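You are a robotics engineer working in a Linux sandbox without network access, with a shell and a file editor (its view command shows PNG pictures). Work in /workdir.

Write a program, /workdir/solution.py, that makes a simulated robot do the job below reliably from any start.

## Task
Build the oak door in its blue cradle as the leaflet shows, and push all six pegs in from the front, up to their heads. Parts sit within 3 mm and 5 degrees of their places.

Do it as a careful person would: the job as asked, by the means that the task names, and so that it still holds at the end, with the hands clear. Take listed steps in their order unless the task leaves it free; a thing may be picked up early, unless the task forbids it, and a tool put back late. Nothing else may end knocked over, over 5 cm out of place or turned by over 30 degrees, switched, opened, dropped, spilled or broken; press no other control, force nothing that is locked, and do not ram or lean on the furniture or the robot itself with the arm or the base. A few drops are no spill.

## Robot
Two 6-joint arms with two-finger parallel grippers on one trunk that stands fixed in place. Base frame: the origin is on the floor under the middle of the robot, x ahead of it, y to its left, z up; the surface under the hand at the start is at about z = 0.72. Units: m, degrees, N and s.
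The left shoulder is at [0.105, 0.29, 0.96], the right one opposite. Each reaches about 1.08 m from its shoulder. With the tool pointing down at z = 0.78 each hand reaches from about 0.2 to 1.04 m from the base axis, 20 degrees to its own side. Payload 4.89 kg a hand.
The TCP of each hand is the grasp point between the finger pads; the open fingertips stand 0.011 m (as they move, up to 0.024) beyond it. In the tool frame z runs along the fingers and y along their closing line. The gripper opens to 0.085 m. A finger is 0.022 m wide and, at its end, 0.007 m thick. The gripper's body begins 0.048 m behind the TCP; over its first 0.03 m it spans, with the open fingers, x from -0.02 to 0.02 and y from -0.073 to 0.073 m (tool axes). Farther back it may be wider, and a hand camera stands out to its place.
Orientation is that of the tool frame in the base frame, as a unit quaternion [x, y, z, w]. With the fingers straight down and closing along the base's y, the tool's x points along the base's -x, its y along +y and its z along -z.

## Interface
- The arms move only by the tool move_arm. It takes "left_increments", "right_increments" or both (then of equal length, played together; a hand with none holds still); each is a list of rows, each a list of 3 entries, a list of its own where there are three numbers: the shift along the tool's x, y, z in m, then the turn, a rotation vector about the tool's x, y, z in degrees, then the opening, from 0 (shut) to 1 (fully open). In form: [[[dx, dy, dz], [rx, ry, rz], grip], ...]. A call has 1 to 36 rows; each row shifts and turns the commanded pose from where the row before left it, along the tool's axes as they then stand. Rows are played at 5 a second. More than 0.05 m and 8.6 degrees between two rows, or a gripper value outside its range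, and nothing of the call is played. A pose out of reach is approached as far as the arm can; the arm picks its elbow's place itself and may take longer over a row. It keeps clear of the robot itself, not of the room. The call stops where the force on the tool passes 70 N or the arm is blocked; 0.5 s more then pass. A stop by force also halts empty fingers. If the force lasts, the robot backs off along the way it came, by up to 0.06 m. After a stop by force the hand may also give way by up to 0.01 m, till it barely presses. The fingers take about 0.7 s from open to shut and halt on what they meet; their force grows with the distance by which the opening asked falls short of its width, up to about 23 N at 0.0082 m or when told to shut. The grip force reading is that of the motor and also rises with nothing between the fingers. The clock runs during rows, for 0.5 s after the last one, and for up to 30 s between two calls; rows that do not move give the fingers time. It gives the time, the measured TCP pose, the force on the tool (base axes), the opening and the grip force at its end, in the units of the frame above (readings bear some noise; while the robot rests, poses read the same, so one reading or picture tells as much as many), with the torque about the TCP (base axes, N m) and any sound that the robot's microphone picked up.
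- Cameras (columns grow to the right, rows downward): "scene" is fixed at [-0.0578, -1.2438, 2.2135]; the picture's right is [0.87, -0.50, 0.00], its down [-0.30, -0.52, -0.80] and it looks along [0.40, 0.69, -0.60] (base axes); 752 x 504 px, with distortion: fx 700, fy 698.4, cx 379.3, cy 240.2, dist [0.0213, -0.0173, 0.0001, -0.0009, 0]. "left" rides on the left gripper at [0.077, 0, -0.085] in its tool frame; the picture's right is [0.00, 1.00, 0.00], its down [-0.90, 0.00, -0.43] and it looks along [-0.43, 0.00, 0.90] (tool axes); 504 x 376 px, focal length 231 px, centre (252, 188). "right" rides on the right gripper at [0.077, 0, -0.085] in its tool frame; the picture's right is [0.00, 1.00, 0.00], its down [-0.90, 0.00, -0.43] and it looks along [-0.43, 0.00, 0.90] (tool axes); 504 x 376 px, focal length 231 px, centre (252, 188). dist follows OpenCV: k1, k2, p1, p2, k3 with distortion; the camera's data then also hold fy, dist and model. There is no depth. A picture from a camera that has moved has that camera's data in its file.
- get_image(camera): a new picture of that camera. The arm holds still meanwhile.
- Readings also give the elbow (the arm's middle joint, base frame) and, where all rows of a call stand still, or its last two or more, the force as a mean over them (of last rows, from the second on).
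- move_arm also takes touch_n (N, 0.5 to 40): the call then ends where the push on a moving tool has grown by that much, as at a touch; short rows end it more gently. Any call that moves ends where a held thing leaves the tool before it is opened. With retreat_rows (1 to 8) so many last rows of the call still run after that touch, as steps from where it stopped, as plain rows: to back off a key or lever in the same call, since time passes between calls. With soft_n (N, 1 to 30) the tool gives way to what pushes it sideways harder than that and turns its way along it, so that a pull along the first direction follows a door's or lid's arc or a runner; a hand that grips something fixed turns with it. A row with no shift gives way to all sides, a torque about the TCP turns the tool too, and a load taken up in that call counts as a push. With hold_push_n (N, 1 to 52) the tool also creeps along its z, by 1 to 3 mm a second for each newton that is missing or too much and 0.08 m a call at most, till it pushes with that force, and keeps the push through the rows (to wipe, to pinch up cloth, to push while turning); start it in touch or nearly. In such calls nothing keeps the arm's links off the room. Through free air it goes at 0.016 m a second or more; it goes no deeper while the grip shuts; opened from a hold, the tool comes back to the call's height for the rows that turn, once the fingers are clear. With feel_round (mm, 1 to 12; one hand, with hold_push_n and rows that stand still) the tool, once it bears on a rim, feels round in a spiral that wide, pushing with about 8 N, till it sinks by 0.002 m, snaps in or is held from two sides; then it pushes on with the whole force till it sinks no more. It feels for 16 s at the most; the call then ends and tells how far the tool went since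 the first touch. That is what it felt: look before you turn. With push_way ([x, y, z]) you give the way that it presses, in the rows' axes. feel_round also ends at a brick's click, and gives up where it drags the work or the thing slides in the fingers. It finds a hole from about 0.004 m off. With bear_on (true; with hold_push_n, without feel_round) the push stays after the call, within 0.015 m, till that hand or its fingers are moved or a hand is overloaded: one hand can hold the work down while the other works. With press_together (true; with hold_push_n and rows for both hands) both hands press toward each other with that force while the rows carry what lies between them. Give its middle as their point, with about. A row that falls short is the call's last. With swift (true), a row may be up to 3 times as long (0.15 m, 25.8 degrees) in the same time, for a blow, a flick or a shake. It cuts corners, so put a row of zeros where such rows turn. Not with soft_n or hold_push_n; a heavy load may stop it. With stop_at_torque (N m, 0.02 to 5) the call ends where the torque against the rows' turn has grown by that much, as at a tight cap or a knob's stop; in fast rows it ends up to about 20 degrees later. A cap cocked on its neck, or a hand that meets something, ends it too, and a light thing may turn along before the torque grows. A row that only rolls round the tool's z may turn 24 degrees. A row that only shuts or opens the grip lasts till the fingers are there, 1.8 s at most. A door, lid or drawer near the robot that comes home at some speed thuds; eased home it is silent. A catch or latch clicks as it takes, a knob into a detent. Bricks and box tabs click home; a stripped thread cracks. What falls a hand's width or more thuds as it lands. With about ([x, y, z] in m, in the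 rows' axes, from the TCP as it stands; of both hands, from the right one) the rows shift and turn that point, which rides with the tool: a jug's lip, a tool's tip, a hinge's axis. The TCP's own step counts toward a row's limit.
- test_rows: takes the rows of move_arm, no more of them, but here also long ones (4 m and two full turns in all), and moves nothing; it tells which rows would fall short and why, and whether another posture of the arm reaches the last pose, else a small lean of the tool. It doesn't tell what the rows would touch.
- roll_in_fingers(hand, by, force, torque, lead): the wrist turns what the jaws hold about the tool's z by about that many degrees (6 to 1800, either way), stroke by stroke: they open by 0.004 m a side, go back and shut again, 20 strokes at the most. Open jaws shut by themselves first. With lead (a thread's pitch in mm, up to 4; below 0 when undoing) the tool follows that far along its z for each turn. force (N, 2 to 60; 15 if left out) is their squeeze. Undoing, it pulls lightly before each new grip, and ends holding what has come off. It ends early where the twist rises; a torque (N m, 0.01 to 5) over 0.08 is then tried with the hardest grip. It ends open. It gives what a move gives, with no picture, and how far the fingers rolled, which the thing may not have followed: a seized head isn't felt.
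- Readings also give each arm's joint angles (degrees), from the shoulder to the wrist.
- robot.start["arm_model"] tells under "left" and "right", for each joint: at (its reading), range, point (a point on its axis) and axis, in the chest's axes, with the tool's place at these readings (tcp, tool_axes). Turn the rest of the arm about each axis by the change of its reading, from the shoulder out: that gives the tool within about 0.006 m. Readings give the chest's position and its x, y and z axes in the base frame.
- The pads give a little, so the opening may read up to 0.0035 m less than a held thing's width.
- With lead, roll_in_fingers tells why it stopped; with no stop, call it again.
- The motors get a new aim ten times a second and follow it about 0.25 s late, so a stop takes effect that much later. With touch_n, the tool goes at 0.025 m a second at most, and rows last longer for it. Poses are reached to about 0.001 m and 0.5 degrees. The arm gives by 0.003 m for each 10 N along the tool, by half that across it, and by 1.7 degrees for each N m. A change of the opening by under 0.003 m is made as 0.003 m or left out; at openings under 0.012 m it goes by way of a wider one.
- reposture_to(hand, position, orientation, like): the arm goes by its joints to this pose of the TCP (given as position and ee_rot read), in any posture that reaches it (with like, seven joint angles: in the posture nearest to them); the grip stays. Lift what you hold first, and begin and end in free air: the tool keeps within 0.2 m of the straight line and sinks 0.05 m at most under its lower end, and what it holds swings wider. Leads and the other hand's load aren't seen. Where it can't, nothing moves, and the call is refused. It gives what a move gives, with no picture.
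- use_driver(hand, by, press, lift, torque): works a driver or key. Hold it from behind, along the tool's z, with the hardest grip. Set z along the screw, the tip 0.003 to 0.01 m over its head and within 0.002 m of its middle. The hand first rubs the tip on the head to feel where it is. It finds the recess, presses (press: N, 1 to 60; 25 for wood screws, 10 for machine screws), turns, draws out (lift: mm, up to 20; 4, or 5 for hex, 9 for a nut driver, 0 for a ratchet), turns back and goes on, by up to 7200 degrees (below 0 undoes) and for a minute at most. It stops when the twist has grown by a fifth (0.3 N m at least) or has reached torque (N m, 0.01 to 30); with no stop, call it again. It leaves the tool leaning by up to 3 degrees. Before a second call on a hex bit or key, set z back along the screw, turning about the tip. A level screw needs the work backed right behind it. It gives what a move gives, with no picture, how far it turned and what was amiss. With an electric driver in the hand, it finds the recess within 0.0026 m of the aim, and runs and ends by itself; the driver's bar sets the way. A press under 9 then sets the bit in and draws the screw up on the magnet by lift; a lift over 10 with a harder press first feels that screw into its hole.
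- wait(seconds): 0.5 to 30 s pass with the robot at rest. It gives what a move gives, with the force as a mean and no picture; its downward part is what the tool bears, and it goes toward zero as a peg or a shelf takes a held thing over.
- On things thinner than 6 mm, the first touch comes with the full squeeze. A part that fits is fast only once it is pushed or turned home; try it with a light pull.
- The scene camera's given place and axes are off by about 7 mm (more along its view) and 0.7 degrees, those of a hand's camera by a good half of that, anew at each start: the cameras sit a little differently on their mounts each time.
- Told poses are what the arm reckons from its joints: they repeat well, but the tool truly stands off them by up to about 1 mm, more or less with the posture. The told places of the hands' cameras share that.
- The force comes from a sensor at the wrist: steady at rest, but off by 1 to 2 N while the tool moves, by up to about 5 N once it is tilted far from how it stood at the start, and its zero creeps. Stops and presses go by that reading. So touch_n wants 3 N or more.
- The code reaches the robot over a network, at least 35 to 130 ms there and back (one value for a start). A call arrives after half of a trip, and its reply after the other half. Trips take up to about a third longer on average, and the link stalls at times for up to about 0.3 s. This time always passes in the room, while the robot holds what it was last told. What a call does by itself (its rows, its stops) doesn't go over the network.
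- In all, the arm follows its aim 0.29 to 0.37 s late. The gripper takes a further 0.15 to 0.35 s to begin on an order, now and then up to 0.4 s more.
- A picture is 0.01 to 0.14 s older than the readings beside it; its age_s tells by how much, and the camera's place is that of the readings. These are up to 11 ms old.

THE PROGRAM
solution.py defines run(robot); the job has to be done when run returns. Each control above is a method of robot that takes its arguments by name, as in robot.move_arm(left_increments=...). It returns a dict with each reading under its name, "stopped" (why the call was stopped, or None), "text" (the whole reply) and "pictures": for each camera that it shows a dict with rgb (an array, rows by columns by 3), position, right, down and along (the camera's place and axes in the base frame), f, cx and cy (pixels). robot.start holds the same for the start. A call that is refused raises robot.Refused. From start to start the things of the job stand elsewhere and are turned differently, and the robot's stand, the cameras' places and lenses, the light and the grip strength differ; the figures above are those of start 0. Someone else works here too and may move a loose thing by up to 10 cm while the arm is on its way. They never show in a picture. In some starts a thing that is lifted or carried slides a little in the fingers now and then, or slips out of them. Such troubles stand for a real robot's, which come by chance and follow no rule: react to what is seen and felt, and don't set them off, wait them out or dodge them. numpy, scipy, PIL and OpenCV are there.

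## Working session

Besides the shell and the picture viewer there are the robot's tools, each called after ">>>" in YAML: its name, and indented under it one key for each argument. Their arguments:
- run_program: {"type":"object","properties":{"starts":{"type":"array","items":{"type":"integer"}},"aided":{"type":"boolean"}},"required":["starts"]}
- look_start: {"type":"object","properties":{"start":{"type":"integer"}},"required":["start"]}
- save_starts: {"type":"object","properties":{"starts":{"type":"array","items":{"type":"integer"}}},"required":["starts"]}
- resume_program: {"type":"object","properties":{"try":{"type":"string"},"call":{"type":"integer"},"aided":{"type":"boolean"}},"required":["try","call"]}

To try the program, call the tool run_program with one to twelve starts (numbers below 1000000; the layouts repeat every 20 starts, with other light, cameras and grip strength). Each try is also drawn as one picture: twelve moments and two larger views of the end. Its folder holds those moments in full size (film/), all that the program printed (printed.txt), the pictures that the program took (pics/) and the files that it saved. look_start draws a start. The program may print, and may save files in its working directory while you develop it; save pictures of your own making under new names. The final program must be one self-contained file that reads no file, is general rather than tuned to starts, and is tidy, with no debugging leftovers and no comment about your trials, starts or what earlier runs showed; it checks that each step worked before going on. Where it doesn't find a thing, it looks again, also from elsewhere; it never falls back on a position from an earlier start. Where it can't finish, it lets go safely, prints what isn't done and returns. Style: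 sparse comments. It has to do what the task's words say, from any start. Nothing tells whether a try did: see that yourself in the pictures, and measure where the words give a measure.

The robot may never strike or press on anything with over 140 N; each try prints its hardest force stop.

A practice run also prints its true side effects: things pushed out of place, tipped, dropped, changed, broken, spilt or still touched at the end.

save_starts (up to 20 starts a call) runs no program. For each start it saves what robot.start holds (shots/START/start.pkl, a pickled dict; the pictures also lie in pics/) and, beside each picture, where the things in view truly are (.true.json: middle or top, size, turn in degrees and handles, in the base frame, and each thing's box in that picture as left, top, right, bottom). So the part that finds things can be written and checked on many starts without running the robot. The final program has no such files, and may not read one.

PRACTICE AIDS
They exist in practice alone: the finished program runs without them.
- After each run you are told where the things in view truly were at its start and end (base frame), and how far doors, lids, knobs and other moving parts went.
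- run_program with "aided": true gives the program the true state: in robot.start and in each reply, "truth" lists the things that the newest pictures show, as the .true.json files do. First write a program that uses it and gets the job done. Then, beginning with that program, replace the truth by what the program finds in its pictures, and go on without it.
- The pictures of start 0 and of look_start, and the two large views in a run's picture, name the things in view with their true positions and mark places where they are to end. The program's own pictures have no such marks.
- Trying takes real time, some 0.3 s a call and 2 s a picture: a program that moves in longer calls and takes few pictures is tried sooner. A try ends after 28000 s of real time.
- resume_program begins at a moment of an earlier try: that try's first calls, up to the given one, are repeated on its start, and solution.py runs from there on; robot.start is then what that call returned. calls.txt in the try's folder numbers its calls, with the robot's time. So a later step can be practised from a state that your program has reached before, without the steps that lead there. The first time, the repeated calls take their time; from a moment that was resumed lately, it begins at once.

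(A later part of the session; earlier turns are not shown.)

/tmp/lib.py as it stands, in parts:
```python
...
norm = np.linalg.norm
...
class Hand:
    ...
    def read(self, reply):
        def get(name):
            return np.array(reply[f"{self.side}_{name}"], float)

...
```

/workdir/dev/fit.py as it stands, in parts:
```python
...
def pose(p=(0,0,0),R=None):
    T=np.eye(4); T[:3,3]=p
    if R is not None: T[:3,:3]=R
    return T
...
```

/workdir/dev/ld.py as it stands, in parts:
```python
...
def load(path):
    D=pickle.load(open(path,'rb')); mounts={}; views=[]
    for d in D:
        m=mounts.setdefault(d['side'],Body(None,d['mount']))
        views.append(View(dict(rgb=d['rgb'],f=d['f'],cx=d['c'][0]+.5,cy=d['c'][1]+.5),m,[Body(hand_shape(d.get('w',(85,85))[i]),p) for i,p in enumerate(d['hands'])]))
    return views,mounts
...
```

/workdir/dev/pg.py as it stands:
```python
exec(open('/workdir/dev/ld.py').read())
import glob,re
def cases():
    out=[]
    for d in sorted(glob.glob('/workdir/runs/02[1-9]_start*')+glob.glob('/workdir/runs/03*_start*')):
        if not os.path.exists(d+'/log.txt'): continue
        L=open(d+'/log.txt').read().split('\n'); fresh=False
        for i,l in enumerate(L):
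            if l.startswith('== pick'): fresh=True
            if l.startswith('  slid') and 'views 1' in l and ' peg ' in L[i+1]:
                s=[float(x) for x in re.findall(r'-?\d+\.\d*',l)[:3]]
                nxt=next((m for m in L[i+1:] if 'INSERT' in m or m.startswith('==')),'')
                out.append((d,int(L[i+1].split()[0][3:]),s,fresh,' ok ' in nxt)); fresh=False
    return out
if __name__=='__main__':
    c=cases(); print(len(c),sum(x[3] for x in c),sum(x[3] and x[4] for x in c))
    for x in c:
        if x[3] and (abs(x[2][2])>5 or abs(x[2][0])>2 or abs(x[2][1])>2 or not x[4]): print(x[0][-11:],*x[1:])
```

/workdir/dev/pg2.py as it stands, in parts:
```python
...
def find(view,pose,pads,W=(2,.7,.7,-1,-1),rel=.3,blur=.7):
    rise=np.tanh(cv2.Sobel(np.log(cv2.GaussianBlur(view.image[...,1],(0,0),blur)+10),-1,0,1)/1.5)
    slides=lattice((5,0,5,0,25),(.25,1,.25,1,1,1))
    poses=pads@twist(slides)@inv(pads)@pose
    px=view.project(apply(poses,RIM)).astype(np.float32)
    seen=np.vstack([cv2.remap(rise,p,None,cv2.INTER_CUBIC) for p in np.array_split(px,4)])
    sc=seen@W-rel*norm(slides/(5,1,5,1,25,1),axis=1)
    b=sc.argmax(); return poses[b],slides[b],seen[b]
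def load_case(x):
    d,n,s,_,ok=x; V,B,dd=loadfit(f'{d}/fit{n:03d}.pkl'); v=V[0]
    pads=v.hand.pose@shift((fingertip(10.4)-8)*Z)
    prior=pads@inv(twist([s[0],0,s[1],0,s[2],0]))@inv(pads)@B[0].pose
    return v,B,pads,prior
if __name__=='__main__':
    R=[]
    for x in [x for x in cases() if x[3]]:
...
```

```bash
cd /workdir; grep -n -B14 -A3 "lost at" runs/028_start88/log.txt | cut -c1-200 | tail -40; tail -45 runs/028_start83/log.txt | cut -c1-200
```

```text
69-  CHECK left rail ok [ 0.3  0.5  0.1  0.1  0.1 -0.1]
70-== pick end left  cost 2.1 w45 z [-0.17  0.   -0.98] cam [ 0.98 -0.01 -0.17] real 135s
71-   #69 t176 r n30 at [-510.7 -789.5  389.5] err [ 0.1  0.3 -0.7] 0.3° F [0.1 0.  0.1] w19.5  
72-   #70 t179 l n4 at [-27.1 157.6 309.2] err [-0.7  0.3 -0.4] 0.1° F [-0.4 -1.4 -0.7] w60.3  
73-   #71 t183 l n16 at [-30.2 231.1 273.2] err [ 0.2  0.4 -0.8] 0.4° F [-0.3 -0.2 -0.2] w60.3  
74-   #72 t186 l n15 at [-70.2 288.9 202. ] err [ 0.6 -0.9  0.4] 0.2° F [-0.3  1.7 -0.4] w60.3  
75-  fit009 end [-80.9 290.1 102.6   0.1  -0.1  -0.7] moved [-1.1  0.2 -1.1  0.2 -0.   0.1] sup [[0.7, 49.79]]
76-   #74 t188 l n5 at [-73.4 289.7 189.1] err [ 0.4 -0.1 -0.3] 0.3° F [0.8 1.1 0.1] w60.3  
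77-   #75 t191 l n9 at [-79.9 290.3 156.2] err [-0.3  0.3  0. ] 0.3° F [ 1.4  0.3 -0.2] w60.3 {'touch_n': 8} 
78-   #76 t193 l n4 at [-79.9 290.2 156.4] err [-0.3  0.2  0.2] 0.3° F [ 0.6  0.6 -0.4] w45.2  
79-   #77 t196 l n11 at [-79.9 290.2 204.2] err [-0.3  0.2  0. ] 0.3° F [ 0.7  1.1 -1.6] w45.2 {'touch_n': 20} 
80-== place right rail left z [ 0.17  0.   -0.99] cam [-0.99 -0.   -0.17]
81-   #78 t201 l n15 at [-58.4  60.7 285.6] err [-1.4  0.  -0. ] 0.3° F [ 0.4  0.6 -1.2] w45.2  
82-!! TROUBLE the part slipped out of the fingers
83:   #79 lost at [-66.  -9. 280.] stopped in row 5 (left hand): the held thing left the tool; the commanded pose is now the measured one of 15 
84-== take_stock real 151s
85-   #80 t206 l n15 at [-510.3   90.5  389.9] err [-0.   0.3 -0.3] 0.1° F [ 0.4  0.8 -0.8] w0.0  
86-   #81 t210 l n14 at [-216.   336.7  334.2] err [1.  0.3 0.7] 0.2° F [ 0.9 -0.5  0. ] w0.0  
--
99-   #104 t257 r n15 at [-510.7 -788.7  388.4] err [ 0.1  1.1 -1.8] 0.4° F [ 0.2 -0.2 -1. ] w19.5  
100-   #105 t261 l n15 at [-96.3 163.7 152.8] err [-0.5 -0.2 -1.1] 0.1° F [1.1 0.6 0. ] w0.0  
101-   #107 t264 l n14 at [-120.9  127.1  154. ] err [0.2 0.2 0.1] 0.3° F [-1.2 -1.7 -1.3] w0.0  
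102-   #109 t268 l n14 at [-510.7   89.   390.2] err [-0.4 -1.2  0. ] 0.3° F [1.1 0.8 0.3] w0.0  
103-   #110 t275 r n29 at [-148.9  -22.7  238.4] err [-3.1  0.8 -1.4] 0.2° F [-0.4 -0.7  0.3] w19.5  
104-   #112 t278 r n8 at [-231.7   50.2  240. ] err [-0.9 -0.4  0.2] 0.3° F [-0.3  0.5  1.2] w19.5  
105-== pick centre left  cost 0.0 w45 z [ 0.5  -0.01 -0.87] cam [-0.87  0.01 -0.5 ] real 196s
106-   #114 t288 r n31 at [-509.4 -791.   387.7] err [ 1.4 -1.2 -2.5] 0.4° F [ 0.1 -0.3 -0.3] w19.5  
107-   #115 t292 l n18 at [ -5.9 291.3 195.1] err [ 0.   0.7 -0.1] 0.3° F [-0.5 -1.1 -1.3] w61.6  
108-  fit010 centre [ 19.9 289.6 103.6  -0.1  -0.1  -0.8] moved [-0.5  0.3  0.1 -0.1 -0.1  0. ] sup [[0.65, 51.41]]
109-   #117 t294 l n4 at [ -0.8 290.  185.6] err [0.1 0.  0.1] 0.2° F [-0.7 -1.2 -1. ] w61.6  
110-   #118 t297 l n9 at [ 15.9 290.4 156.1] err [-0.1  0.7 -0.2] 0.3° F [-0.9 -0.8 -0.8] w61.6 {'touch_n': 8} 
111-   #119 t299 l n4 at [ 15.8 290.4 156.2] err [-0.2  0.7 -0.1] 0.3° F [-0.7 -1.1 -0.9] w45.2  
112-!! TROUBLE the part slipped out of the fingers
113:   #120 lost at [ 16. 290. 201.] stopped in row 10 (left hand): the held thing left the tool; the commanded pose is now the measured one of 11 
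114-== take_stock real 203s
115-   #121 t303 l n5 at [ 16.  289.4 300.4] err [-0.4 -0.5  0.4] 0.1° F [-0.3 -0.7 -1.6] w28.1  
116-   #122 t308 l n17 at [-510.1   90.4  388.8] err [ 0.2  0.2 -1.4] 0.3° F [ 0.6  1.1 -1.1] w28.1  
   #491 t1105 l n7 at [-183.5  160.2   82. ] err [-0.6 -0.2 -0. ] 0.1° F [ 0.1  0.2 -1.1] w10.4  
   #492 t1108 l n11 at [-67.2 157.2 264.1] err [-0.9 -0.1  0.5] 0.5° F [ 0.4  0.2 -0.6] w10.4  
  fit064 stile [-0.1  0.1 72.5 -0.   0.2  0. ] moved [-0.1  0.1 -0.  -0.   0.2  0. ] sup [[0.55, 46.8]]
   #494 t1110 l n3 at [-66.  157.5 264. ] err [ 0.2  0.5 -0. ] 0.2° F [ 0.6  0.4 -0.9] w10.4 {'touch_n': 6} 
   #495 t1112 l n7 at [-54.3 157.4 264. ] err [-0.1  0.4 -0. ] 0.2° F [-0.3  0.2  0.1] w10.4 {'touch_n': 6} 
   #496 t1114 l n20 at [-44.7 156.9 264. ] err [-34.   -0.2  -0. ] 0.2° F [-3.7  0.9  0. ] w10.4 {'touch_n': 6} stopped in row 7 (left hand): the force on the tool changed by as much as was asked; the
  INSERT upper left peg MISS goal [ -8.4 157.3 242.3] part [-24.9 157.2 242.2]
   #497 t1116 l n4 at [-53.4 157.2 264. ] err [ 0.8  0.2 -0. ] 0.2° F [0.1 0.3 0.2] w10.4 {'touch_n': 20} 
   #498 t1117 l n5 at [-66.  157.5 263.5] err [ 0.2  0.5 -0.5] 0.2° F [ 0.7  0.2 -0.4] w10.4 {'touch_n': 20} 
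   #499 t1121 l n16 at [-199.2  161.1   45.8] err [ 0.6  1.4 -1. ] 0.2° F [0.5 0.5 0. ] w10.4  
  slid [ 1.5  2.  -2.8] views 1
  fit065 peg [-179.9  161.    22.8   -0.2   -3.2    0.1] moved [ 0.2 -0.3  0.3 -0.  -0.5  0. ] sup [[0.41, 9.37]]
   #501 t1126 r n3 at [-509.4 -689.3  389.5] err [ 0.7  0.1 -1.3] 0.3° F [0.4 1.2 0.6] w19.6  
!! TROUBLE the left hand has no free way
== place upper left peg left z [ 0.18 -0.   -0.98] cam [-0.98 -0.   -0.18]
   #502 t1131 r n3 at [-510.5 -690.   390.5] err [-0.4 -0.6 -0.3] 0.5° F [1.4 1.3 0.6] w19.6  
!! TROUBLE the left hand has no free way
== set_down real 760s
   #503 t1137 r n3 at [-510.4 -690.   391.7] err [-0.3 -0.6  0.9] 0.4° F [1.2 1.5 1.3] w19.6  
!! TROUBLE the left hand has no free way
== place upper left peg left z [ 0.18 -0.   -0.98] cam [-0.98 -0.   -0.18]
   #504 t1142 r n3 at [-510.2 -688.7  390.2] err [-0.1  0.7 -0.6] 0.5° F [0.6 0.6 1.3] w19.6  
!! TROUBLE the left hand has no free way
== place upper left peg left z [ 0.18 -0.   -0.98] cam [-0.98 -0.   -0.18]
   #505 t1146 r n3 at [-509.5 -689.5  391.7] err [ 0.6 -0.1  0.9] 0.4° F [1.  1.3 1.5] w19.6  
!! TROUBLE the left hand has no free way
== set_down real 775s
   #506 t1152 r n3 at [-510.4 -690.   390.4] err [-0.3 -0.6 -0.4] 0.4° F [0.6 0.9 1.9] w19.6  
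!! TROUBLE the left hand has no free way
== place upper left peg left z [ 0.18 -0.   -0.98] cam [-0.98 -0.   -0.18]
   #507 t1156 r n3 at [-509.9 -689.   390.4] err [ 0.2  0.4 -0.4] 0.5° F [0.2 1.6 1. ] w19.6  
!! TROUBLE the left hand has no free way
== place upper left peg left z [ 0.18 -0.   -0.98] cam [-0.98 -0.   -0.18]
   #508 t1160 r n3 at [-510.2 -688.9  391.5] err [-0.1  0.5  0.7] 0.3° F [0.8 0.3 1.4] w19.6  
!! TROUBLE the left hand has no free way
== set_down real 793s
   #509 t1166 r n3 at [-510.5 -689.7  390.6] err [-0.4 -0.3 -0.2] 0.3° F [0.7 0.9 0.6] w19.6  
!! TROUBLE the left hand has no free way
== set_down real 802s
   #510 t1173 r n3 at [-510.5 -689.6  390.6] err [-0.4 -0.2 -0.2] 0.4° F [0.7 0.7 0.4] w19.6  
!! TROUBLE the left hand has no free way
   #511 t1178 l n7 at [-210.2  161.1   89.4] err [-0.2  0.2 -0.4] 0.4° F [ 0.5  0.1 -0.6] w10.4  
   #512 t1181 l n11 at [-210.9  159.8  300.1] err [-0.7 -1.3  0.1] 0.6° F [ 0.7  0.1 -0.7] w10.4  
   #513 t1184 l n15 at [-508.8  189.9  390.5] err [ 0.1 -0.7 -0.3] 0.2° F [ 1.   0.4 -0.4] w10.4  
done real 817s
```

```bash
cd /workdir; ls runs/028_start88/pics | sed -n '1,200p' | tr '\n' ' ' | cut -c1-900; sed -n '116,150p' runs/028_start88/log.txt | cut -c1-150; grep -n "^ *12[0-3]" runs/028_start88/calls.txt | cut -c1-200; sed -n '/#40[0-9] lost/,/#491/p' runs/028_start83/log.txt | grep -v "^   #" | cut -c1-170
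```

```text
000_left.json 000_left.png 000_right.json 000_right.png 000_scene.json 000_scene.png 004_left.json 004_left.png 006_left.json 006_left.png 008_left.json 008_left.png 011_left.json 011_left.png 015_right.json 015_right.png 018_right.json 018_right.png 020_right.json 020_right.png 022_right.json 022_right.png 029_left.json 029_left.png 032_right.json 032_right.png 045_right.json 045_right.png 046_left.json 046_left.png 054_left.json 054_left.png 055_right.json 055_right.png 059_left.json 059_left.png 060_right.json 060_right.png 065_left.json 065_left.png 076_right.json 076_right.png 077_left.json 077_left.png 082_left.json 082_left.png 083_right.json 083_right.png 086_left.json 086_left.png 087_right.json 087_right.png 094_left.json 094_left.png 105_left.json 105_left.png 107_left.json 107_left.png 109_left.json 109_left.png 111_left.json 111_left.png 114_left.json 114_left.png 116_left.j
   #122 t308 l n17 at [-510.1   90.4  388.8] err [ 0.2  0.2 -1.4] 0.3° F [ 0.6  1.1 -1.1] w28.1  
   #123 t311 l n14 at [-202.   308.6  305. ] err [-0.8 -0.3 -0.2] 0.2° F [ 0.3 -1.2 -1.9] w28.1  
   #125 t314 l n7 at [-209.4  136.8  324.3] err [ 0.1 -0.2 -0.1] 0.2° F [ 0.  -0.7 -2.7] w28.1  
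   #127 t316 l n8 at [-172.2  -57.8  349.2] err [ 1.  -0.5 -0.6] 0.2° F [-0.8 -0.6 -2.2] w28.1  
   #129 t319 l n6 at [-204.6 -165.6  355.2] err [0.3 0.1 0.1] 0.3° F [-1.5 -1.6 -2.1] w28.1  
   #131 t323 l n15 at [-140.9  218.9  416. ] err [-0.   0.3  0. ] 0.2° F [-0.1 -1.2 -2.5] w28.1  
   #133 t326 l n8 at [-206.1  366.3  343.9] err [ 1.   0.4 -0.7] 0.4° F [ 0.1 -1.6 -1.7] w28.1  
   #135 t330 l n15 at [-509.4   89.4  390.1] err [ 0.9 -0.8 -0.1] 0.3° F [ 0.9  0.7 -1.7] w28.1  
   #136 t334 r n15 at [-169.  -538.4  392. ] err [ 0.8  0.3 -1. ] 0.2° F [-1.  -1.   0.4] w19.5  
   #138 t336 r n8 at [-237.1 -363.3  352.5] err [-0.9  0.2 -0. ] 0.3° F [-0.4  0.   0.7] w19.5  
   #140 t339 r n6 at [-244.  -376.7  463.1] err [-0.4 -0.6  0.2] 0.3° F [-0.2  0.8  0.7] w19.5  
   #142 t341 r n6 at [-293.6 -261.4  488.2] err [ 1.   0.2 -0.4] 0.4° F [-0.5 -0.2  0.9] w19.5  
   #144 t344 r n11 at [-191.7 -490.6  371.1] err [ 0.7  0.4 -0.7] 0.2° F [-0.4  0.4  0.3] w19.5  
  HUNT centre False tour 4 [ -891.  -350. -2720.] up [0. 0. 1.] sup 0.00 agree -10.00
   #146 t376 r n16 at [-509.7 -790.   391.1] err [ 1.1 -0.2  0.9] 0.3° F [ 0.1 -0.6 -0.4] w19.5  
   #147 t379 l n14 at [-202.1  308.6  305.7] err [-0.5  0.3  0.5] 0.1° F [ 0.1 -0.9 -2.3] w28.1  
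   #149 t382 l n7 at [-205.3  160.6  323.5] err [ 0.3 -0.4 -0.9] 0.4° F [-0.4  0.4 -1.2] w28.1  
   #151 t384 l n8 at [-164.4  -30.3  315.3] err [-0.1 -0.4  0.2] 0.3° F [-1.4 -0.1 -2.6] w28.1  
   #153 t387 l n7 at [-204.6 -166.2  354.7] err [-0.2  0.1 -0.4] 0.2° F [-1.7 -1.7 -2.8] w28.1  
   #155 t391 l n15 at [-141.5  218.2  415. ] err [-0.5  0.5 -1. ] 0.3° F [ 0.2 -1.3 -2.6] w28.1  
   #157 t394 l n8 at [-212.2  384.3  344.3] err [ 0.1 -0.2 -0.3] 0.3° F [-0.5 -1.  -1.7] w28.1  
   #159 t398 l n15 at [-511.    91.7  391.8] err [-0.7  1.5  1.6] 0.4° F [ 0.3  1.7 -1.8] w28.1  
   #160 t402 r n16 at [-193.1 -478.1  349.5] err [-0.5  0.1 -1. ] 0.3° F [-0.8 -0.6  0.5] w19.5  
   #162 t404 r n6 at [-235.5 -364.4  352.5] err [-0.1 -0.3 -0. ] 0.1° F [-0.6 -0.3  0.8] w19.5  
   #164 t407 r n7 at [-280.2 -351.1  386. ] err [-0.2 -0.5 -0.2] 0.2° F [-0.3  0.2  0.6] w19.5  
   #166 t409 r n7 at [-340.5 -219.7  402.7] err [ 0.4  0.6 -0.4] 0.4° F [-0.2  0.2  1.2] w19.5  
   #168 t413 r n12 at [-200.3 -469.4  371.6] err [ 0.2 -0.3 -0.2] 0.4° F [-0.7  0.8  0.6] w19.5  
  HUNT centre False tour 5 [ -891.  -350. -2720.] up [0. 0. 1.] sup 0.00 agree -10.00
== pick end left  cost 1.7 w28 z [ 0.02 -0.   -1.  ] cam [0.28 0.96 0.  ] real 347s
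   #170 t447 r n14 at [-511.2 -787.8  389.7] err [-0.4  2.  -0.5] 0.4° F [ 0.1  0.2 -0.7] w19.5  
   #171 t451 l n18 at [-111.7   52.9   75.9] err [-1.5 -1.  -0.9] 0.4° F [ 0.4  0.9 -0.2] w44.5   heard: thud, thud
  fit011 end [-86.9 130.1  10.7 -80.8 -61.6 -81.8] moved [-0.3 -0.3 -0.4  0.  -0.1  0. ] sup [[0.73, 36.3]]
   #173 t453 l n4 at [-110.7   53.6   64.7] err [-0.4 -0.1 -0.5] 0.2° F [ 0.1  0.4 -0.2] w44.5  
   #174 t456 l n9 at [-110.    52.6   31.5] err [-0.3 -0.9  0. ] 0.2° F [ 0.4  0.8 -0.7] w44.5 {'touch_n': 8} 
   #175 t458 l n4 at [-109.9   52.6   31.5] err [-0.2 -0.9  0. ] 0.2° F [ 0.7  1.1 -0.8] w28.1  
120:120 301.4 s move_arm
121:121 303.2 s move_arm
122:122 307.6 s move_arm
123:123 311.2 s move_arm
== take_stock real 596s
  HUNT peg True tour 4 [-191.  160.   20.] up [ 1.   -0.01  0.  ] sup 0.60 agree 0.38
== pick peg left  cost 2.9 w10 z [ 0.5   0.   -0.87] cam [-0.87 -0.   -0.5 ] real 671s
  fit056 peg [-149.6 -387.    33.7    0.1   -4.1    0.1] moved [ 0.   0.   0.1 -0.  -0.   0. ] sup [[0.58, 8.77]]
== place upper left peg left z [ 0.44  0.   -0.9 ] cam [-0.9  -0.   -0.44]
  slid [ 2.5  1.  -5.5] views 1
  fit057 peg [-182.1  159.9   25.    -0.    -5.5   -0.1] moved [-0.1  0.  -0.1  0.   0.1  0. ] sup [[0.41, 6.72]]
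  fit058 stile [-0.3  0.1 72.4 -0.   0.1  0. ] moved [-0.3  0.1 -0.1 -0.   0.1  0. ] sup [[0.54, 46.97]]
  INSERT upper left peg MISS goal [ -8.3 157.4 242.3] part [-22.6 157.3 242.6]
  slid [ 2.   3.  -4.1] views 1
  fit059 peg [-180.5  160.3   22.4    0.2   -4.4    0.5] moved [-0.1  0.2 -0.1  0.  -0.1  0. ] sup [[0.5, 6.34]]
  fit060 stile [-0.2  0.1 72.5  0.   0.2 -0. ] moved [-0.2  0.1 -0.   0.   0.2 -0. ] sup [[0.51, 44.26]]
  INSERT upper left peg ok goal [ -8.3 157.4 242.5] part [ -7.3 157.3 242.8]
  fit061 peg [-15.1 157.  242.5  -0.    0.    0. ] moved [ 0.2 -0.4  0.1 -0.   0.   0. ] sup [[0.72, 11.82], [0.0, 0.0]]
  CHECK upper left peg BAD [-6.9 -0.3  0.3 -0.   0.   0. ]
== pick peg left  cost 1.2 w10 z [ 0.44  0.   -0.9 ] cam [-0.9  -0.   -0.44] real 723s
  fit062 peg [-16.  156.9 242.8   0.    0.    0.1] moved [ 0.1 -0.1  0.3  0.   0.   0. ] sup [[0.71, 11.9]]
== place upper left peg left z [ 0.44  0.   -0.9 ] cam [-0.9  -0.   -0.44]
  slid [  4.5   2.  -12.4] views 1
  fit063 peg [-183.5  159.9   25.7   -0.1  -12.1   -0.1] moved [ 0.1 -0.   0.   0.   0.1 -0. ] sup [[0.42, 8.35]]
```

View /workdir/runs/028_start88/film.png

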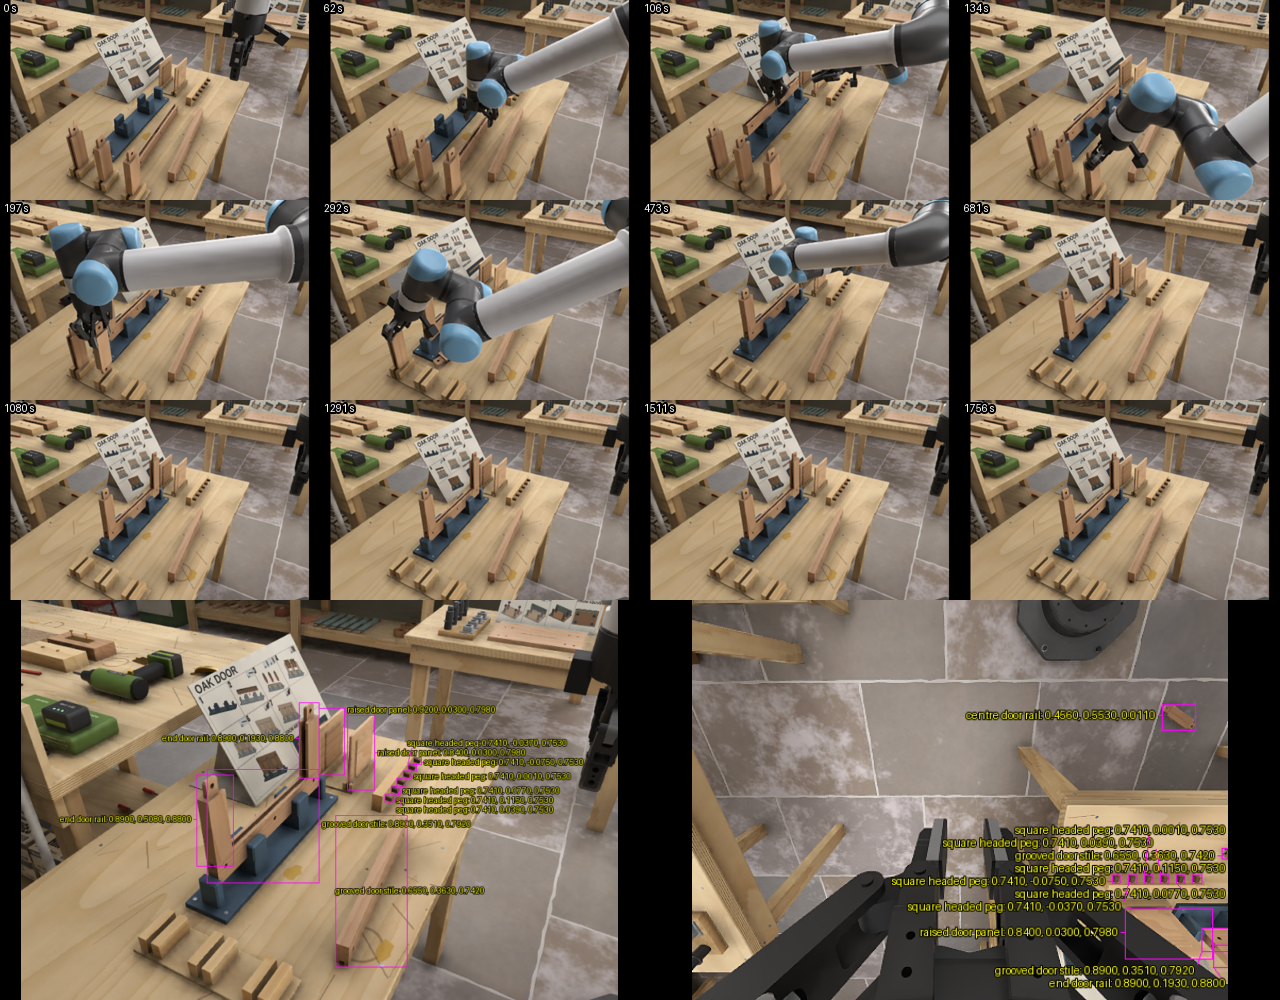

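```bash
cd /workdir; grep -n "CHECK.*peg" runs/028_start84/log.txt; n=$(grep -n "CHECK upper right peg" runs/028_start84/log.txt | tail -1 | cut -d: -f1); sed -n "$((n-22)),$((n))p" runs/028_start84/log.txt | cut -c1-190; grep -n "CHECK.*peg" runs/028_start44/log.txt; grep -B16 "peg BAD" runs/028_start44/log.txt | cut -c1-190
```

```text
321:  CHECK lower left peg ok [ 1.2  0.2 -0.3  0.  -0.  -0.1]
367:  CHECK lower centre peg ok [ 1.1 -0.1 -0.1 -0.  -0.  -0. ]
393:  CHECK lower right peg ok [ 0.8  0.4 -0.2 -0.  -0.   0. ]
601:  CHECK upper right peg ok [-1.   1.3  0.1 -0.   0.   0. ]
674:  CHECK upper left peg BAD [-7.1  0.7 -0.1 -0.  -0.  -0.1]
709:  CHECK upper left peg ok [ 0.2  0.1 -0.4 -0.  -0.   0. ]
738:  CHECK upper centre peg ok [-0.3 -0.1  0.1  0.   0.  -0. ]
   #493 t979 r n19 at [ -38.3 -157.   267.6] err [-31.5  -0.2   1. ] 0.2° F [-4.4 -1.  -0.3] w10.4 {'touch_n': 6} stopped in row 8 (right hand): the force on the tool changed by as much as w
  INSERT upper right peg MISS goal [  -8.2 -157.1  242.2] part [ -23.5 -157.3  241.7]
   #494 t980 r n5 at [ -48.5 -156.3  267.6] err [ 0.5  0.6 -0.5] 0.7° F [-0.5 -0.5  0. ] w10.4 {'touch_n': 20} 
   #495 t982 r n5 at [ -60.5 -156.6  267.8] err [ 0.5  0.3 -0.3] 0.7° F [-0.2 -0.6 -0.3] w10.4 {'touch_n': 20} 
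   #496 t985 r n13 at [-193.3 -158.5   49.5] err [ 1.5  1.3 -1.4] 0.7° F [-0.3 -0.7 -0.1] w10.4  
  slid [ 0.  0. -0.] views 1
  fit082 peg [-178.2 -158.6   23.8    0.2   -0.4   -0.5] moved [0.1 0.2 0.1 0.  0.  0. ] sup [[0.47, 12.46]]
   #498 t988 r n13 at [ -60.5 -156.2  267.7] err [ 0.7  0.8 -0.4] 0.2° F [-0.3 -0.7 -0.8] w10.4  
  fit083 stile [-0.3 -0.1 72.5 -0.   0.1  0. ] moved [-0.3 -0.1 -0.  -0.   0.1  0. ] sup [[0.59, 49.15]]
   #500 t990 r n3 at [ -60.9 -157.   270.1] err [ 0.3 -0.2  0.2] 0.2° F [-0.3 -0.8 -0.3] w10.4 {'touch_n': 6} 
   #501 t992 r n7 at [ -49.2 -156.5  270.6] err [-0.   0.3  0.7] 0.2° F [-0.9 -0.9 -0.5] w10.4 {'touch_n': 6} 
   #502 t994 r n5 at [ -56.7 -156.6  269.9] err [0.4 0.4 0.6] 0.5° F [ 0.1 -1.4  0.1] w10.4  
   #503 t995 r n5 at [ -49.1 -156.6  269.6] err [0.  0.4 0.3] 0.5° F [-0.8 -0.6 -0.1] w10.4 {'touch_n': 6} 
   #504 t997 r n5 at [ -56.7 -156.7  269.4] err [ 0.5  0.5 -0.1] 0.2° F [-0.3 -1.5 -0.2] w10.4  
   #505 t998 r n5 at [ -49.4 -156.6  269.5] err [-0.2  0.6 -0. ] 0.2° F [-1.3 -0.8  0. ] w10.4 {'touch_n': 6} 
   #506 t1001 r n19 at [ -26.9 -156.6  270.8] err [-20.1   0.6   1.3] 0.2° F [-2.1 -1.3 -0.5] w10.4 {'touch_n': 6} stopped in row 12 (right hand): the force on the tool changed by as much as
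   #507 t1003 r n10 at [ -25.3 -156.7  270.7] err [-18.3  -0.1  -0.1] 0.5° F [-3.3 -1.1  0.5] w10.4 {'touch_n': 10} stopped in row 4 (right hand): the force on the tool changed by as much as
   #508 t1004 r n10 at [ -22.8 -156.6  270. ] err [-15.8   0.1  -0.7] 0.2° F [-3.  -1.2  1. ] w10.4 {'touch_n': 13} stopped in row 5 (right hand): the force on the tool changed by as much as
  INSERT upper right peg ok goal [  -8.3 -157.   242.2] part [  -8.1 -156.9  243.7]
   #509 t1006 r n4 at [ -22.  -156.9  270.3] err [ 0.8 -0.3  0.3] 0.7° F [-0.6 -1.   0.1] w22.4  
   #510 t1008 r n7 at [ -18.3 -156.5  315.1] err [ 1.1 -0.2  0.2] 0.7° F [-0.7 -1.  -0.4] w22.4  
  fit084 peg [  -9.  -156.   242.4   -0.     0.     0. ] moved [ 0.3  1.   0.2 -0.   0.   0. ] sup [[0.0, 0.0], [0.42, 5.72]]
  CHECK upper right peg ok [-1.   1.3  0.1 -0.   0.   0. ]
261:  CHECK lower left peg BAD [-2.4  0.1 -0.1 -0.  -0.  -0. ]
287:  CHECK lower left peg ok [ 0.5  0.  -0.1  0.  -0.  -0. ]
334:  CHECK lower centre peg ok [ 0.9  0.7 -0.4 -0.1 -0.   0. ]
358:  CHECK lower right peg ok [ 0.2 -0.4  0.4  0.  -0.   0. ]
514:  CHECK upper left peg ok [ 0.5  0.3 -0.4 -0.  -0.   0. ]
539:  CHECK upper centre peg ok [ 0.4  0.2 -0.2 -0.  -0.   0. ]
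577:  CHECK upper right peg ok [ 0.4 -0.2 -0.4 -0.  -0.   0. ]
   #220 t508 r n8 at [-215.9 -106.4  106. ] err [-0.9 -0.5 -0.3] 0.1° F [1.9 0.1 0.3] w10.4  
   #221 t512 r n14 at [-207.5  159.8   42. ] err [-0.2 -0.2 -0.4] 0.3° F [1.8 0.1 0.6] w10.4  
  slid [ 1.5  1.5 -4.1] views 1
  fit031 peg [-180.7  159.8   24.1   -0.    -4.2    0.2] moved [-0.  -0.1 -0.  -0.   0.1  0. ] sup [[0.35, 7.02]]
   #223 t514 r n8 at [-71.  156.4  97.7] err [ 0.9 -1.2 -0.1] 0.3° F [1.1 0.4 0.1] w10.4  
  fit032 stile [ 0.1 -0.  72.7  0.   0.  -0. ] moved [ 0.1 -0.   0.2  0.   0.  -0. ] sup [[0.7, 19.76]]
   #225 t516 r n3 at [-71.8 157.9  97.5] err [-0.1  0.8 -0.9] 0.5° F [0.9 0.1 0.1] w10.4 {'touch_n': 6} 
   #226 t518 r n7 at [-59.8 157.4  97.5] err [-0.1  0.3 -0.9] 0.5° F [0.9 0.  0.2] w10.4 {'touch_n': 6} 
   #227 t519 r n4 at [-67.4 157.6  98.5] err [ 0.2  0.8 -0.6] 0.3° F [1.7 0.6 0.1] w10.4  
   #228 t521 r n5 at [-59.9 157.5  98.4] err [-0.3  0.7 -0.7] 0.3° F [ 1.2 -0.1 -0.1] w10.4 {'touch_n': 6} 
   #229 t524 r n14 at [-35.3 157.3  97.6] err [-4.9  0.6 -1.5] 0.5° F [1.8 0.6 0.1] w10.4 {'touch_n': 6} stopped in row 13 (right hand): the force on the tool changed by as much as was asked
   #230 t526 r n4 at [-34.8 157.6  97.9] err [-4.1  0.2  0.3] 0.4° F [-0.1  0.  -0.3] w10.4 {'touch_n': 10} stopped in row 4 (right hand): the force on the tool changed by as much as was ask
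  INSERT lower left peg ok goal [ -8.4 157.5  78.2] part [ -9.7 157.9  77.6]
   #231 t528 r n4 at [-34.9 157.5  97.8] err [-0.1  0.  -0.1] 0.0° F [ 1.3 -0.1  0.4] w22.4  
   #232 t530 r n7 at [-51.5 157.7 139.9] err [0.1 0.2 0.2] 0.0° F [ 1.8 -0.3 -0.2] w22.4  
  fit033 peg [-11.1 158.   77.9  -0.   -0.   -0. ] moved [-0.7  0.5 -0.3 -0.  -0.  -0. ] sup [[0.0, 0.0], [0.64, 9.28]]
  CHECK lower left peg BAD [-2.4  0.1 -0.1 -0.  -0.  -0. ]
```

```bash
cd /workdir; export OMP_NUM_THREADS=1; cat > /tmp/a.py <<'E'
exec(open('/workdir/dev/pg2.py').read().split("if __name__=='__main__':\n    R")[0].replace("glob.glob('/workdir/runs/02[1-9]_start*')","glob.glob('/workdir/runs/028_start*')"))
R=[]
for x in cases():
    if '028' not in x[0]: continue
    v,B,pads,prior=load_case(x); d=pickle.load(open(f'{x[0]}/fit{x[1]:03d}.pkl','rb'))
    T=d['truth']; T=T['things'] if isinstance(T,dict) else T
    t=min((t for t in T if 'peg' in t['name']),key=lambda t:norm(np.array(t['centre'])*1000-prior[:3,3]))
    c=np.array(t['centre'])*1000
    if norm(c-prior[:3,3])>15: print('none',x); continue
    p,s,seen=find(v,prior,pads); pit=lambda T:-np.degrees(np.arcsin(T[2,0]))
    print(x[0][-2:],x[1],'F' if x[3] else ' ','ok' if x[4] else '--','true-prior',(c-prior[:3,3]).round(1),'tilt',t.get('tilt'),'prior pitch %.0f'%pit(prior),'| old',(B[0].pose[:3,3]-c)[[0,2]].round(1),'%.0f'%pit(B[0].pose),'| new',(p[:3,3]-c)[[0,2]].round(1),'%.0f'%pit(p), t.get('foot_top_z'))
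E
python3 /tmp/a.py | awk '$3=="F" || NR%3==0' | cut -c1-170
```

```text
44 31 F ok true-prior [-0.9  0.1  1.4] tilt 1 prior pitch -0 | old [ 0.4 -2. ] -4 | new [ 2.  -1.6] 2 [0.739, 0.75]
44 35 F ok true-prior [ 0.3 -0.3  0.2] tilt 5 prior pitch -0 | old [0.  0.7] -4 | new [ 1.9 -0.3] -4 [0.738, 0.751]
44 39 F -- true-prior [-0.5  0.3  0.7] tilt 3 prior pitch -0 | old [-0.7 -1.7] -6 | new [ 1.8 -1.6] 4 [0.738, 0.751]
44 41 F ok true-prior [ 0.3  0.1 -0.1] tilt 1 prior pitch 0 | old [-0.1 -0.1] 1 | new [ 0.3 -0.6] 1 [0.738, 0.749]
44 45 F ok true-prior [-0.3 -0.3  0.5] tilt 2 prior pitch -0 | old [ 0.5 -0.3] 1 | new [ 2.  -1.4] 2 [0.738, 0.75]
44 49 F -- true-prior [-0.2  0.7  1.5] tilt 3 prior pitch 0 | old [-1.4 -1.3] -18 | new [ 2.5 -1.9] 4 [0.737, 0.75]
44 54   -- true-prior [ 3.2 -0.1  2.5] tilt 18 prior pitch -0 | old [-3.8 -3.5] 4 | new [-2.2 -0.4] 16 [0.734, 0.756]
44 61 F -- true-prior [-0.7 -0.2  0.9] tilt 2 prior pitch -0 | old [ 0.6 -1.4] 1 | new [ 3.  -2.1] 2 [0.739, 0.751]
44 63 F ok true-prior [-0.9  0.5  1. ] tilt 92 prior pitch -0 | old [ 0.9 -0.8] 1 | new [ 1.3 -1.5] 2 [0.739, 0.75]
44 67 F ok true-prior [ 0.3  0.1 -0.2] tilt 2 prior pitch -0 | old [-0.4 -0.3] 1 | new [-0.5 -0.3] 2 [0.737, 0.749]
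44 72 F ok true-prior [-0.5  0.2 -0.7] tilt 179 prior pitch 0 | old [0.3 0.2] 1 | new [ 1.1 -0.7] 1 [0.738, 0.749]
83 36 F ok true-prior [1.3 0.  0.2] tilt 1 prior pitch -0 | old [-1.9 -0.8] -4 | new [ 0.  -0.5] 2 [0.739, 0.75]
83 40 F ok true-prior [-1.   0.7  1.8] tilt 4 prior pitch -0 | old [ 1.  -1.4] -1 | new [ 1.3 -1.2] -3 [0.739, 0.752]
83 44 F ok true-prior [-0.2  0.4 -0. ] tilt 2 prior pitch 0 | old [ 0.6 -0.3] 1 | new [ 1.4 -0.9] 3 [0.738, 0.75]
83 48 F ok true-prior [ 0.9 -0.4  0.1] tilt 3 prior pitch -0 | old [-0.3 -0.3] 3 | new [ 1.4 -1.1] 3 [0.738, 0.75]
83 52 F -- true-prior [0.3 0.7 0.7] tilt 2 prior pitch 0 | old [-2.4 -1.9] -14 | new [ 2.5 -1.6] 2 [0.738, 0.749]
83 54   -- true-prior [3.  0.5 1.1] tilt 15 prior pitch -0 | old [-3.  -1.1] -0 | new [-1.7  1. ] 15 [0.734, 0.755]
83 57 F -- true-prior [ 0.3  0.2 -0.4] tilt 4 prior pitch -0 | old [-2.   0.2] -6 | new [ 2.4 -1. ] 5 [0.737, 0.75]
83 63 F -- true-prior [ 2.4  0.1 -0.2] tilt 5 prior pitch 0 | old [-5.5  0.9] -12 | new [ 1.9 -1.9] -4 [0.737, 0.75]
84 30 F -- true-prior [-0.4  0.1  0. ] tilt 3 prior pitch -0 | old [-1.4 -1.3] -17 | new [ 1.4 -1.1] 4 [0.737, 0.75]
84 32 F -- true-prior [ 2.8 -0.2 -2.3] tilt 2 prior pitch 0 | old [-2.8  2.7] 4 | new [-2.7  1.7] 3 [0.736, 0.747]
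84 38 F ok true-prior [ 0.6 -0.1 -1.5] tilt 1 prior pitch -0 | old [-0.8  1.3] 3 | new [-0.3  0.7] 2 [0.737, 0.748]
84 42 F -- true-prior [-0.8 -0.2  0.3] tilt 2 prior pitch 0 | old [-0.1 -1. ] -5 | new [ 2.4 -1. ] 2 [0.738, 0.75]
84 44 F ok true-prior [ 1.9  0.2 -2.1] tilt 1 prior pitch 0 | old [-2.   1.7] 1 | new [-1.7  1.1] 2 [0.737, 0.748]
84 48 F ok true-prior [-1.6 -0.3  0.4] tilt 0 prior pitch -0 | old [ 1.9 -0.9] -0 | new [ 2.4 -1.2] 1 [0.738, 0.749]
84 52 F -- true-prior [-0.4  0.1 -0.5] tilt 2 prior pitch -0 | old [-1.4 -0.7] -17 | new [ 2.4 -0.3] 3 [0.738, 0.749]
84 55   -- true-prior [2.8 0.1 2.9] tilt 14 prior pitch 0 | old [-2.9 -2.4] 0 | new [-1.5 -0.3] 13 [0.736, 0.755]
84 61   -- true-prior [2.9 0.3 3.2] tilt 10 prior pitch -0 | old [-2.  -2.3] -3 | new [-0.9  0.1] 10 [0.738, 0.755]
84 67   -- true-prior [2.5 0.3 2.9] tilt 15 prior pitch 0 | old [-2.  -2.8] 0 | new [-1.2 -0.4] 12 [0.737, 0.757]
84 73   -- true-prior [2.2 0.2 2.7] tilt 8 prior pitch -0 | old [-1.6 -1. ] -4 | new [0.8 0.1] 9 [0.738, 0.754]
84 78   -- true-prior [ 2.5 -0.3  1.8] tilt 12 prior pitch -0 | old [-2.3 -0.9] -1 | new [ 0.3 -0. ] 12 [0.736, 0.754]
84 86 F -- true-prior [-0.3  0.2 -0.1] tilt 2 prior pitch -0 | old [-1.4 -1.5] -15 | new [ 1.4 -0.6] 3 [0.737, 0.749]
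84 92   -- true-prior [ 1.5 -0.1  2.7] tilt 15 prior pitch -1 | old [-1.3 -2.5] 1 | new [-0.6 -0.5] 13 [0.734, 0.754]
84 98 F -- true-prior [ 1.  -0.2 -0.4] tilt 5 prior pitch 0 | old [-0.9  0.8] -1 | new [ 2.3 -0.9] -4 [0.737, 0.751]
84 100   ok true-prior [0.5 0.6 0.1] tilt 2 prior pitch 0 | old [-0.5 -0.1] 0 | new [ 0.2 -0.5] -1 [0.737, 0.749]
84 104 F ok true-prior [-0.3 -0.5 -0.6] tilt 3 prior pitch -0 | old [-0.5 -0.7] -4 | new [ 1.4 -0.5] 4 [0.737, 0.749]
87 43 F ok true-prior [ 2.1  0.7 -0.1] tilt 1 prior pitch -0 | old [-1.7  0.4] 3 | new [ 1.  -1.3] 2 [0.737, 0.748]
87 49 F ok true-prior [ 1.1  1.1 -0. ] tilt 1 prior pitch -0 | old [-1.  -0.3] 2 | new [-0.1 -0.7] 3 [0.739, 0.75]
87 53 F ok true-prior [ 0.5  0.4 -0.6] tilt 1 prior pitch -0 | old [-0.2  0.4] 1 | new [-0.3 -0.2] 2 [0.739, 0.75]
87 58 F ok true-prior [ 1.   1.6 -0.3] tilt 1 prior pitch 0 | old [-1.  -0.2] 2 | new [-0.7 -0.5] 2 [0.738, 0.749]
87 63 F -- true-prior [ 6.5  1.5 -3.2] tilt 1 prior pitch -0 | old [-7.   2.5] 1 | new [-1.9 -0.2] 2 [0.736, 0.746]
87 69   ok true-prior [ 6.2  0.9 -2.7] tilt 2 prior pitch -0 | old [-5.8  2.4] 1 | new [-1.  -0.2] -1 [0.735, 0.747]
91 30 F ok true-prior [-1.2  0.  -0.2] tilt 3 prior pitch 0 | old [ 1.3 -0.1] 3 | new [ 3.  -0.7] 3 [0.739, 0.751]
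91 34 F ok true-prior [ 0.3 -0.5 -0.6] tilt 2 prior pitch -0 | old [0.1 0.4] 1 | new [ 0.7 -0.1] 2 [0.739, 0.751]
91 38 F ok true-prior [-0.9  0.2 -1. ] tilt 2 prior pitch -0 | old [0.8 0.5] 1 | new [ 2.7 -0.7] 2 [0.739, 0.751]
91 42 F ok true-prior [-0.3 -0.2 -0.3] tilt 2 prior pitch -0 | old [0.4 0.5] 1 | new [ 5.4 -2. ] 1 [0.739, 0.751]
91 46 F ok true-prior [-0.2  0.  -0.9] tilt 3 prior pitch 0 | old [1.1 0.6] 4 | new [ 3.  -0.1] 3 [0.739, 0.752]
91 50 F ok true-prior [-0.1  0.1 -1.1] tilt 2 prior pitch -0 | old [0.1 1.1] -0 | new [0.1 0.7] 2 [0.739, 0.751]
```

```bash
cd /workdir; sed -n '/#281 lost/,/CHECK/p' runs/028_start87/log.txt | grep -v "^   #" | cut -c1-180; echo; sed -n '/#470 lost/,$p' runs/028_start87/log.txt | grep -v "^   #\|stile" | head -48 | cut -c1-180; ls runs/028_start87/state*.pkl | tail -22 | xargs -n1 basename | tr '\n' ' '
```

```text
== take_stock real 459s
  HUNT panel True tour 6 [-56. -73.  60.] up [0.6 0.  0.8] sup 0.59 agree 0.86
== pick panel right  cost 7.6 w13 z [ 0.21  0.71 -0.67] cam [-0.51 -0.5  -0.69] real 511s
  fit028 panel [ -54.2  -72.9   60.9  -56.4   -0.4 -170.4] moved [ 0.1 -0.   0.3  0.1  0.   0. ] sup [[0.57, 83.76]]
== hand_over real 523s
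== pick panel left giver cost 2.5 w14 z [ 0.06 -0.52 -0.85] cam [-0.9  -0.4   0.18] real 529s
  slid [ 2. -2. -0.] views 2
  fit029 panel [-170.9 -331.5  198.1  -30.8   18.   117.6] moved [ 0.6  0.6 -0.6  0.1 -0.2  0.4] sup [[0.6, 52.36], [0.6, 47.67]]
   hand_over -> True
== place right panel left z [-0.   -0.21 -0.98] cam [-0.   -0.98  0.21]
  slid [-12.    6.   10.7] views 2
  fit030 panel [-31.7 -73.7 297.  -10.4  -0.1   0. ] moved [ 0.1 -0.8 -1.4  0.5  0.   0. ] sup [[0.68, 68.17], [0.56, 86.28]]
== hand_over real 550s
== pick panel right giver cost 0.4 w14 z [ 0.13  0.65 -0.75] cam [ 0.65 -0.63 -0.43] real 559s
  slid [ 0.  2. -0.] views 2
  fit031 panel [-169.3 -331.2  199.6  -49.5  -41.2   11.2] moved [-0.2 -0.7  0.3  0.1  0.2  0. ] sup [[0.38, 41.13], [0.69, 66.45]]
   hand_over -> True
== hand_over real 578s
== pick panel left giver cost 3.3 w14 z [-0.03 -0.57 -0.82] cam [-0.9  -0.34  0.27] real 580s
  slid [ 0. -2. -0.] views 2
  fit032 panel [-172.4 -331.   201.2  -42.6  -11.   -64.6] moved [-0.2  0.5  0.5  0.   0.1  0.1] sup [[0.8, 104.13], [0.61, 47.78]]
   hand_over -> True
== place right panel left z [-0.   -0.21 -0.98] cam [ 0.    0.98 -0.21]
  slid [-2.  -0.   1.2] views 2
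  fit033 panel [-32.3 -80.4 305.4   0.3   0.1  -0.2] moved [ 0.  -0.3 -0.9 -0.8 -0.   0. ] sup [[0.69, 99.01], [0.54, 77.47]]
  INSERT right panel ok goal [ -0.1 -79.  159.6] part [  0.3 -80.1 160. ]
== looks_seated real 617s
  slid [ 0. -2. -0.] views 2
  fit034 panel [  0.3 -79.9 161.6   0.3  -0.    0.3] moved [ 0.1 -0.2 -0.4  0.1 -0.  -0. ] sup [[0.71, 32.21], [0.53, 41.05]]
   looks_seated -> True
  fit035 panel [  0.5 -79.7 161.5   0.1  -0.    0.3] moved [ 0.1 -0.7 -0.1  0.1 -0.   0.3] sup [[0.71, 56.15], [0.5, 49.46]]
  CHECK right panel ok [ 0.3 -0.7  1.9  0.1 -0.   0.3]

== take_stock real 737s
  HUNT peg True tour 8 [-169.   -9.    6.] up [-0.01 -0.09 -1.  ] sup 0.76 agree 0.47
== pick peg left  cost 8.5 w10 z [ 0.23 -0.38 -0.9 ] cam [-0.38  0.81 -0.44] real 786s
  fit047 peg [-169.    -8.4    6.1 -151.4   93.7   -1.7] moved [-0.1  0.1 -0.1 -0.   0.  -0. ] sup [[0.75, 13.55]]
!! TROUBLE the fingers didn't close on the part
== take_stock real 794s
  HUNT peg True tour 10 [-82. -45.   6.] up [ 0.03 -0.68  0.73] sup 0.68 agree 0.18
== pick peg left  cost 4.4 w10 z [ 0.44 -0.   -0.9 ] cam [-0.9  -0.   -0.44] real 852s
  fit048 peg [-149.3 -310.8   33.4   -0.1   -4.     0.1] moved [-0.2 -0.  -0.2 -0.   0.  -0. ] sup [[0.71, 9.67]]
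== place lower centre peg left z [ 0.38 -0.   -0.93] cam [-0.93  0.   -0.38]
  slid [-0.5 -0.5  2.8] views 1
  fit049 peg [-179.2   -0.3   25.7    0.2    1.6    0.1] moved [ 0.1  0.1  0.4 -0.  -0.7  0. ] sup [[0.5, 7.34]]
  INSERT lower centre peg ok goal [-8.6 -0.5 78. ] part [-7.8 -0.5 78.5]
  fit051 peg [-8.  -0.6 77.9 -0.  -0.   0. ] moved [-0.4 -0.1 -0.1 -0.  -0.   0. ] sup [[0.87, 10.28], [0.0, 0.0]]
  CHECK lower centre peg ok [ 0.4 -0.5 -0.1 -0.  -0.   0. ]
== pick peg left  cost 2.5 w10 z [ 0.5  -0.   -0.87] cam [-0.87  0.   -0.5 ] real 873s
  fit052 peg [-149.1 -348.9   33.5    0.    -4.1    0. ] moved [-0.  -0.1 -0.  -0.  -0.   0. ] sup [[0.66, 8.83]]
== place lower right peg left z [ 0.44 -0.   -0.9 ] cam [-0.9   0.   -0.44]
  slid [-0.5 -0.   1.4] views 1
  fit053 peg [-179.2 -159.4   24.7   -0.1    1.2   -0.1] moved [-0.1  0.3 -0.3  0.   0.2  0. ] sup [[0.47, 6.03]]
  INSERT lower right peg ok goal [  -8.2 -157.8   78.2] part [  -6.8 -158.1   78. ]
  fit055 peg [  -8.5 -158.2   78.1    0.    -0.     0. ] moved [-0.3 -0.4 -0.1  0.  -0.   0. ] sup [[0.69, 9.29], [0.0, 0.0]]
  CHECK lower right peg ok [ 0.1 -0.4  0.1  0.  -0.   0. ]
== pick peg left  cost 2.6 w10 z [ 0.5   0.   -0.87] cam [-0.87  0.   -0.5 ] real 891s
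  fit056 peg [-148.9 -386.8   33.3    0.    -4.1    0.1] moved [-0.   0.1 -0.1 -0.  -0.  -0. ] sup [[0.7, 9.33]]
== place upper left peg left z [ 0.44 -0.   -0.9 ] cam [-0.9   0.   -0.44]
!! TROUBLE the part slipped out of the fingers
== take_stock real 899s
  HUNT peg True tour 12 [-163. -192.    6.] up [0.01 0.57 0.82] sup 0.62 agree 0.65
== pick peg left  cost 2.7 w10 z [ 0.5   0.   -0.87] cam [-0.87  0.   -0.5 ] real 968s
  fit057 peg [-149.7 -424.9   33.6    0.1   -4.     0. ] moved [-0.2 -0.1  0.1 -0.   0.   0. ] sup [[0.66, 9.34]]
== place upper left peg left z [ 0.44 -0.   -0.9 ] cam [-0.9   0.   -0.44]
  slid [-0.  -0.   1.4] views 1
  fit058 peg [-179.7  160.1   24.4   -0.1    1.8   -0. ] moved [ 0.1 -0.   0.  -0.   0.2 -0. ] sup [[0.44, 7.21]]
  INSERT upper left peg ok goal [ -8.1 157.2 242.1] part [  1.7 157.4 244. ]
  fit060 peg [ -8.4 157.6 242.2  -0.    0.    0. ] moved [-0.3  0.4  0.  -0.   0.   0. ] sup [[0.72, 10.16], [0.0, 0.0]]
  CHECK upper left peg ok [-0.2  0.4  0.  -0.   0.   0. ]
== pick peg left  cost 5.7 w39 z [ 0.55  0.57 -0.61] cam [0.42 0.44 0.79] real 1001s
  fit061 peg [-82.3 -46.1   6.5 133.5 -53.5 -18.1] moved [ 0.8 -0.1 -0.2 -0.   0.  -0. ] sup [[0.46, 12.01]]
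== set_down real 1009s
== pick peg left  cost 3.5 w10 z [-0.   -0.44 -0.9 ] cam [ 0.    0.9  -0.44] real 1016s
  fit062 peg [-291.8 -354.4    9.6   69.2  -69.3  -69.2] moved [-0.2 -0.3  0.1 -0.  -0.  -0. ] sup [[0.63, 12.76]]
== place upper centre peg left z [ 0.44 -0.   -0.9 ] cam [-0.9   0.   -0.44]
  slid [0.5 0.  1.4] views 1
  fit063 peg [-181.3    0.1   24.1   -0.1    1.2    0.2] moved [ 0.  -0.1 -0.   0.   0.  -0. ] sup [[0.43, 7.12]]
  INSERT upper centre peg MISS goal [ -8.3  -0.3 241.9] part [-27.9  -0.4 241.9]
  slid [-0.5 -0.  -0. ] views 1
  fit065 peg [-177.4    0.8   24.5    0.1    0.     0. ] moved [-0.  -0.1 -0.1  0.   0.1 -0. ] sup [[0.45, 5.96]]
state660.pkl state666.pkl state673.pkl state714.pkl state715.pkl state738.pkl state739.pkl state762.pkl state763.pkl state786.pkl state787.pkl state810.pkl state811.pkl state832.pkl state833.pkl state856.pkl state857.pkl state880.pkl state881.pkl state904.pkl state905.pkl state928.pkl 
```

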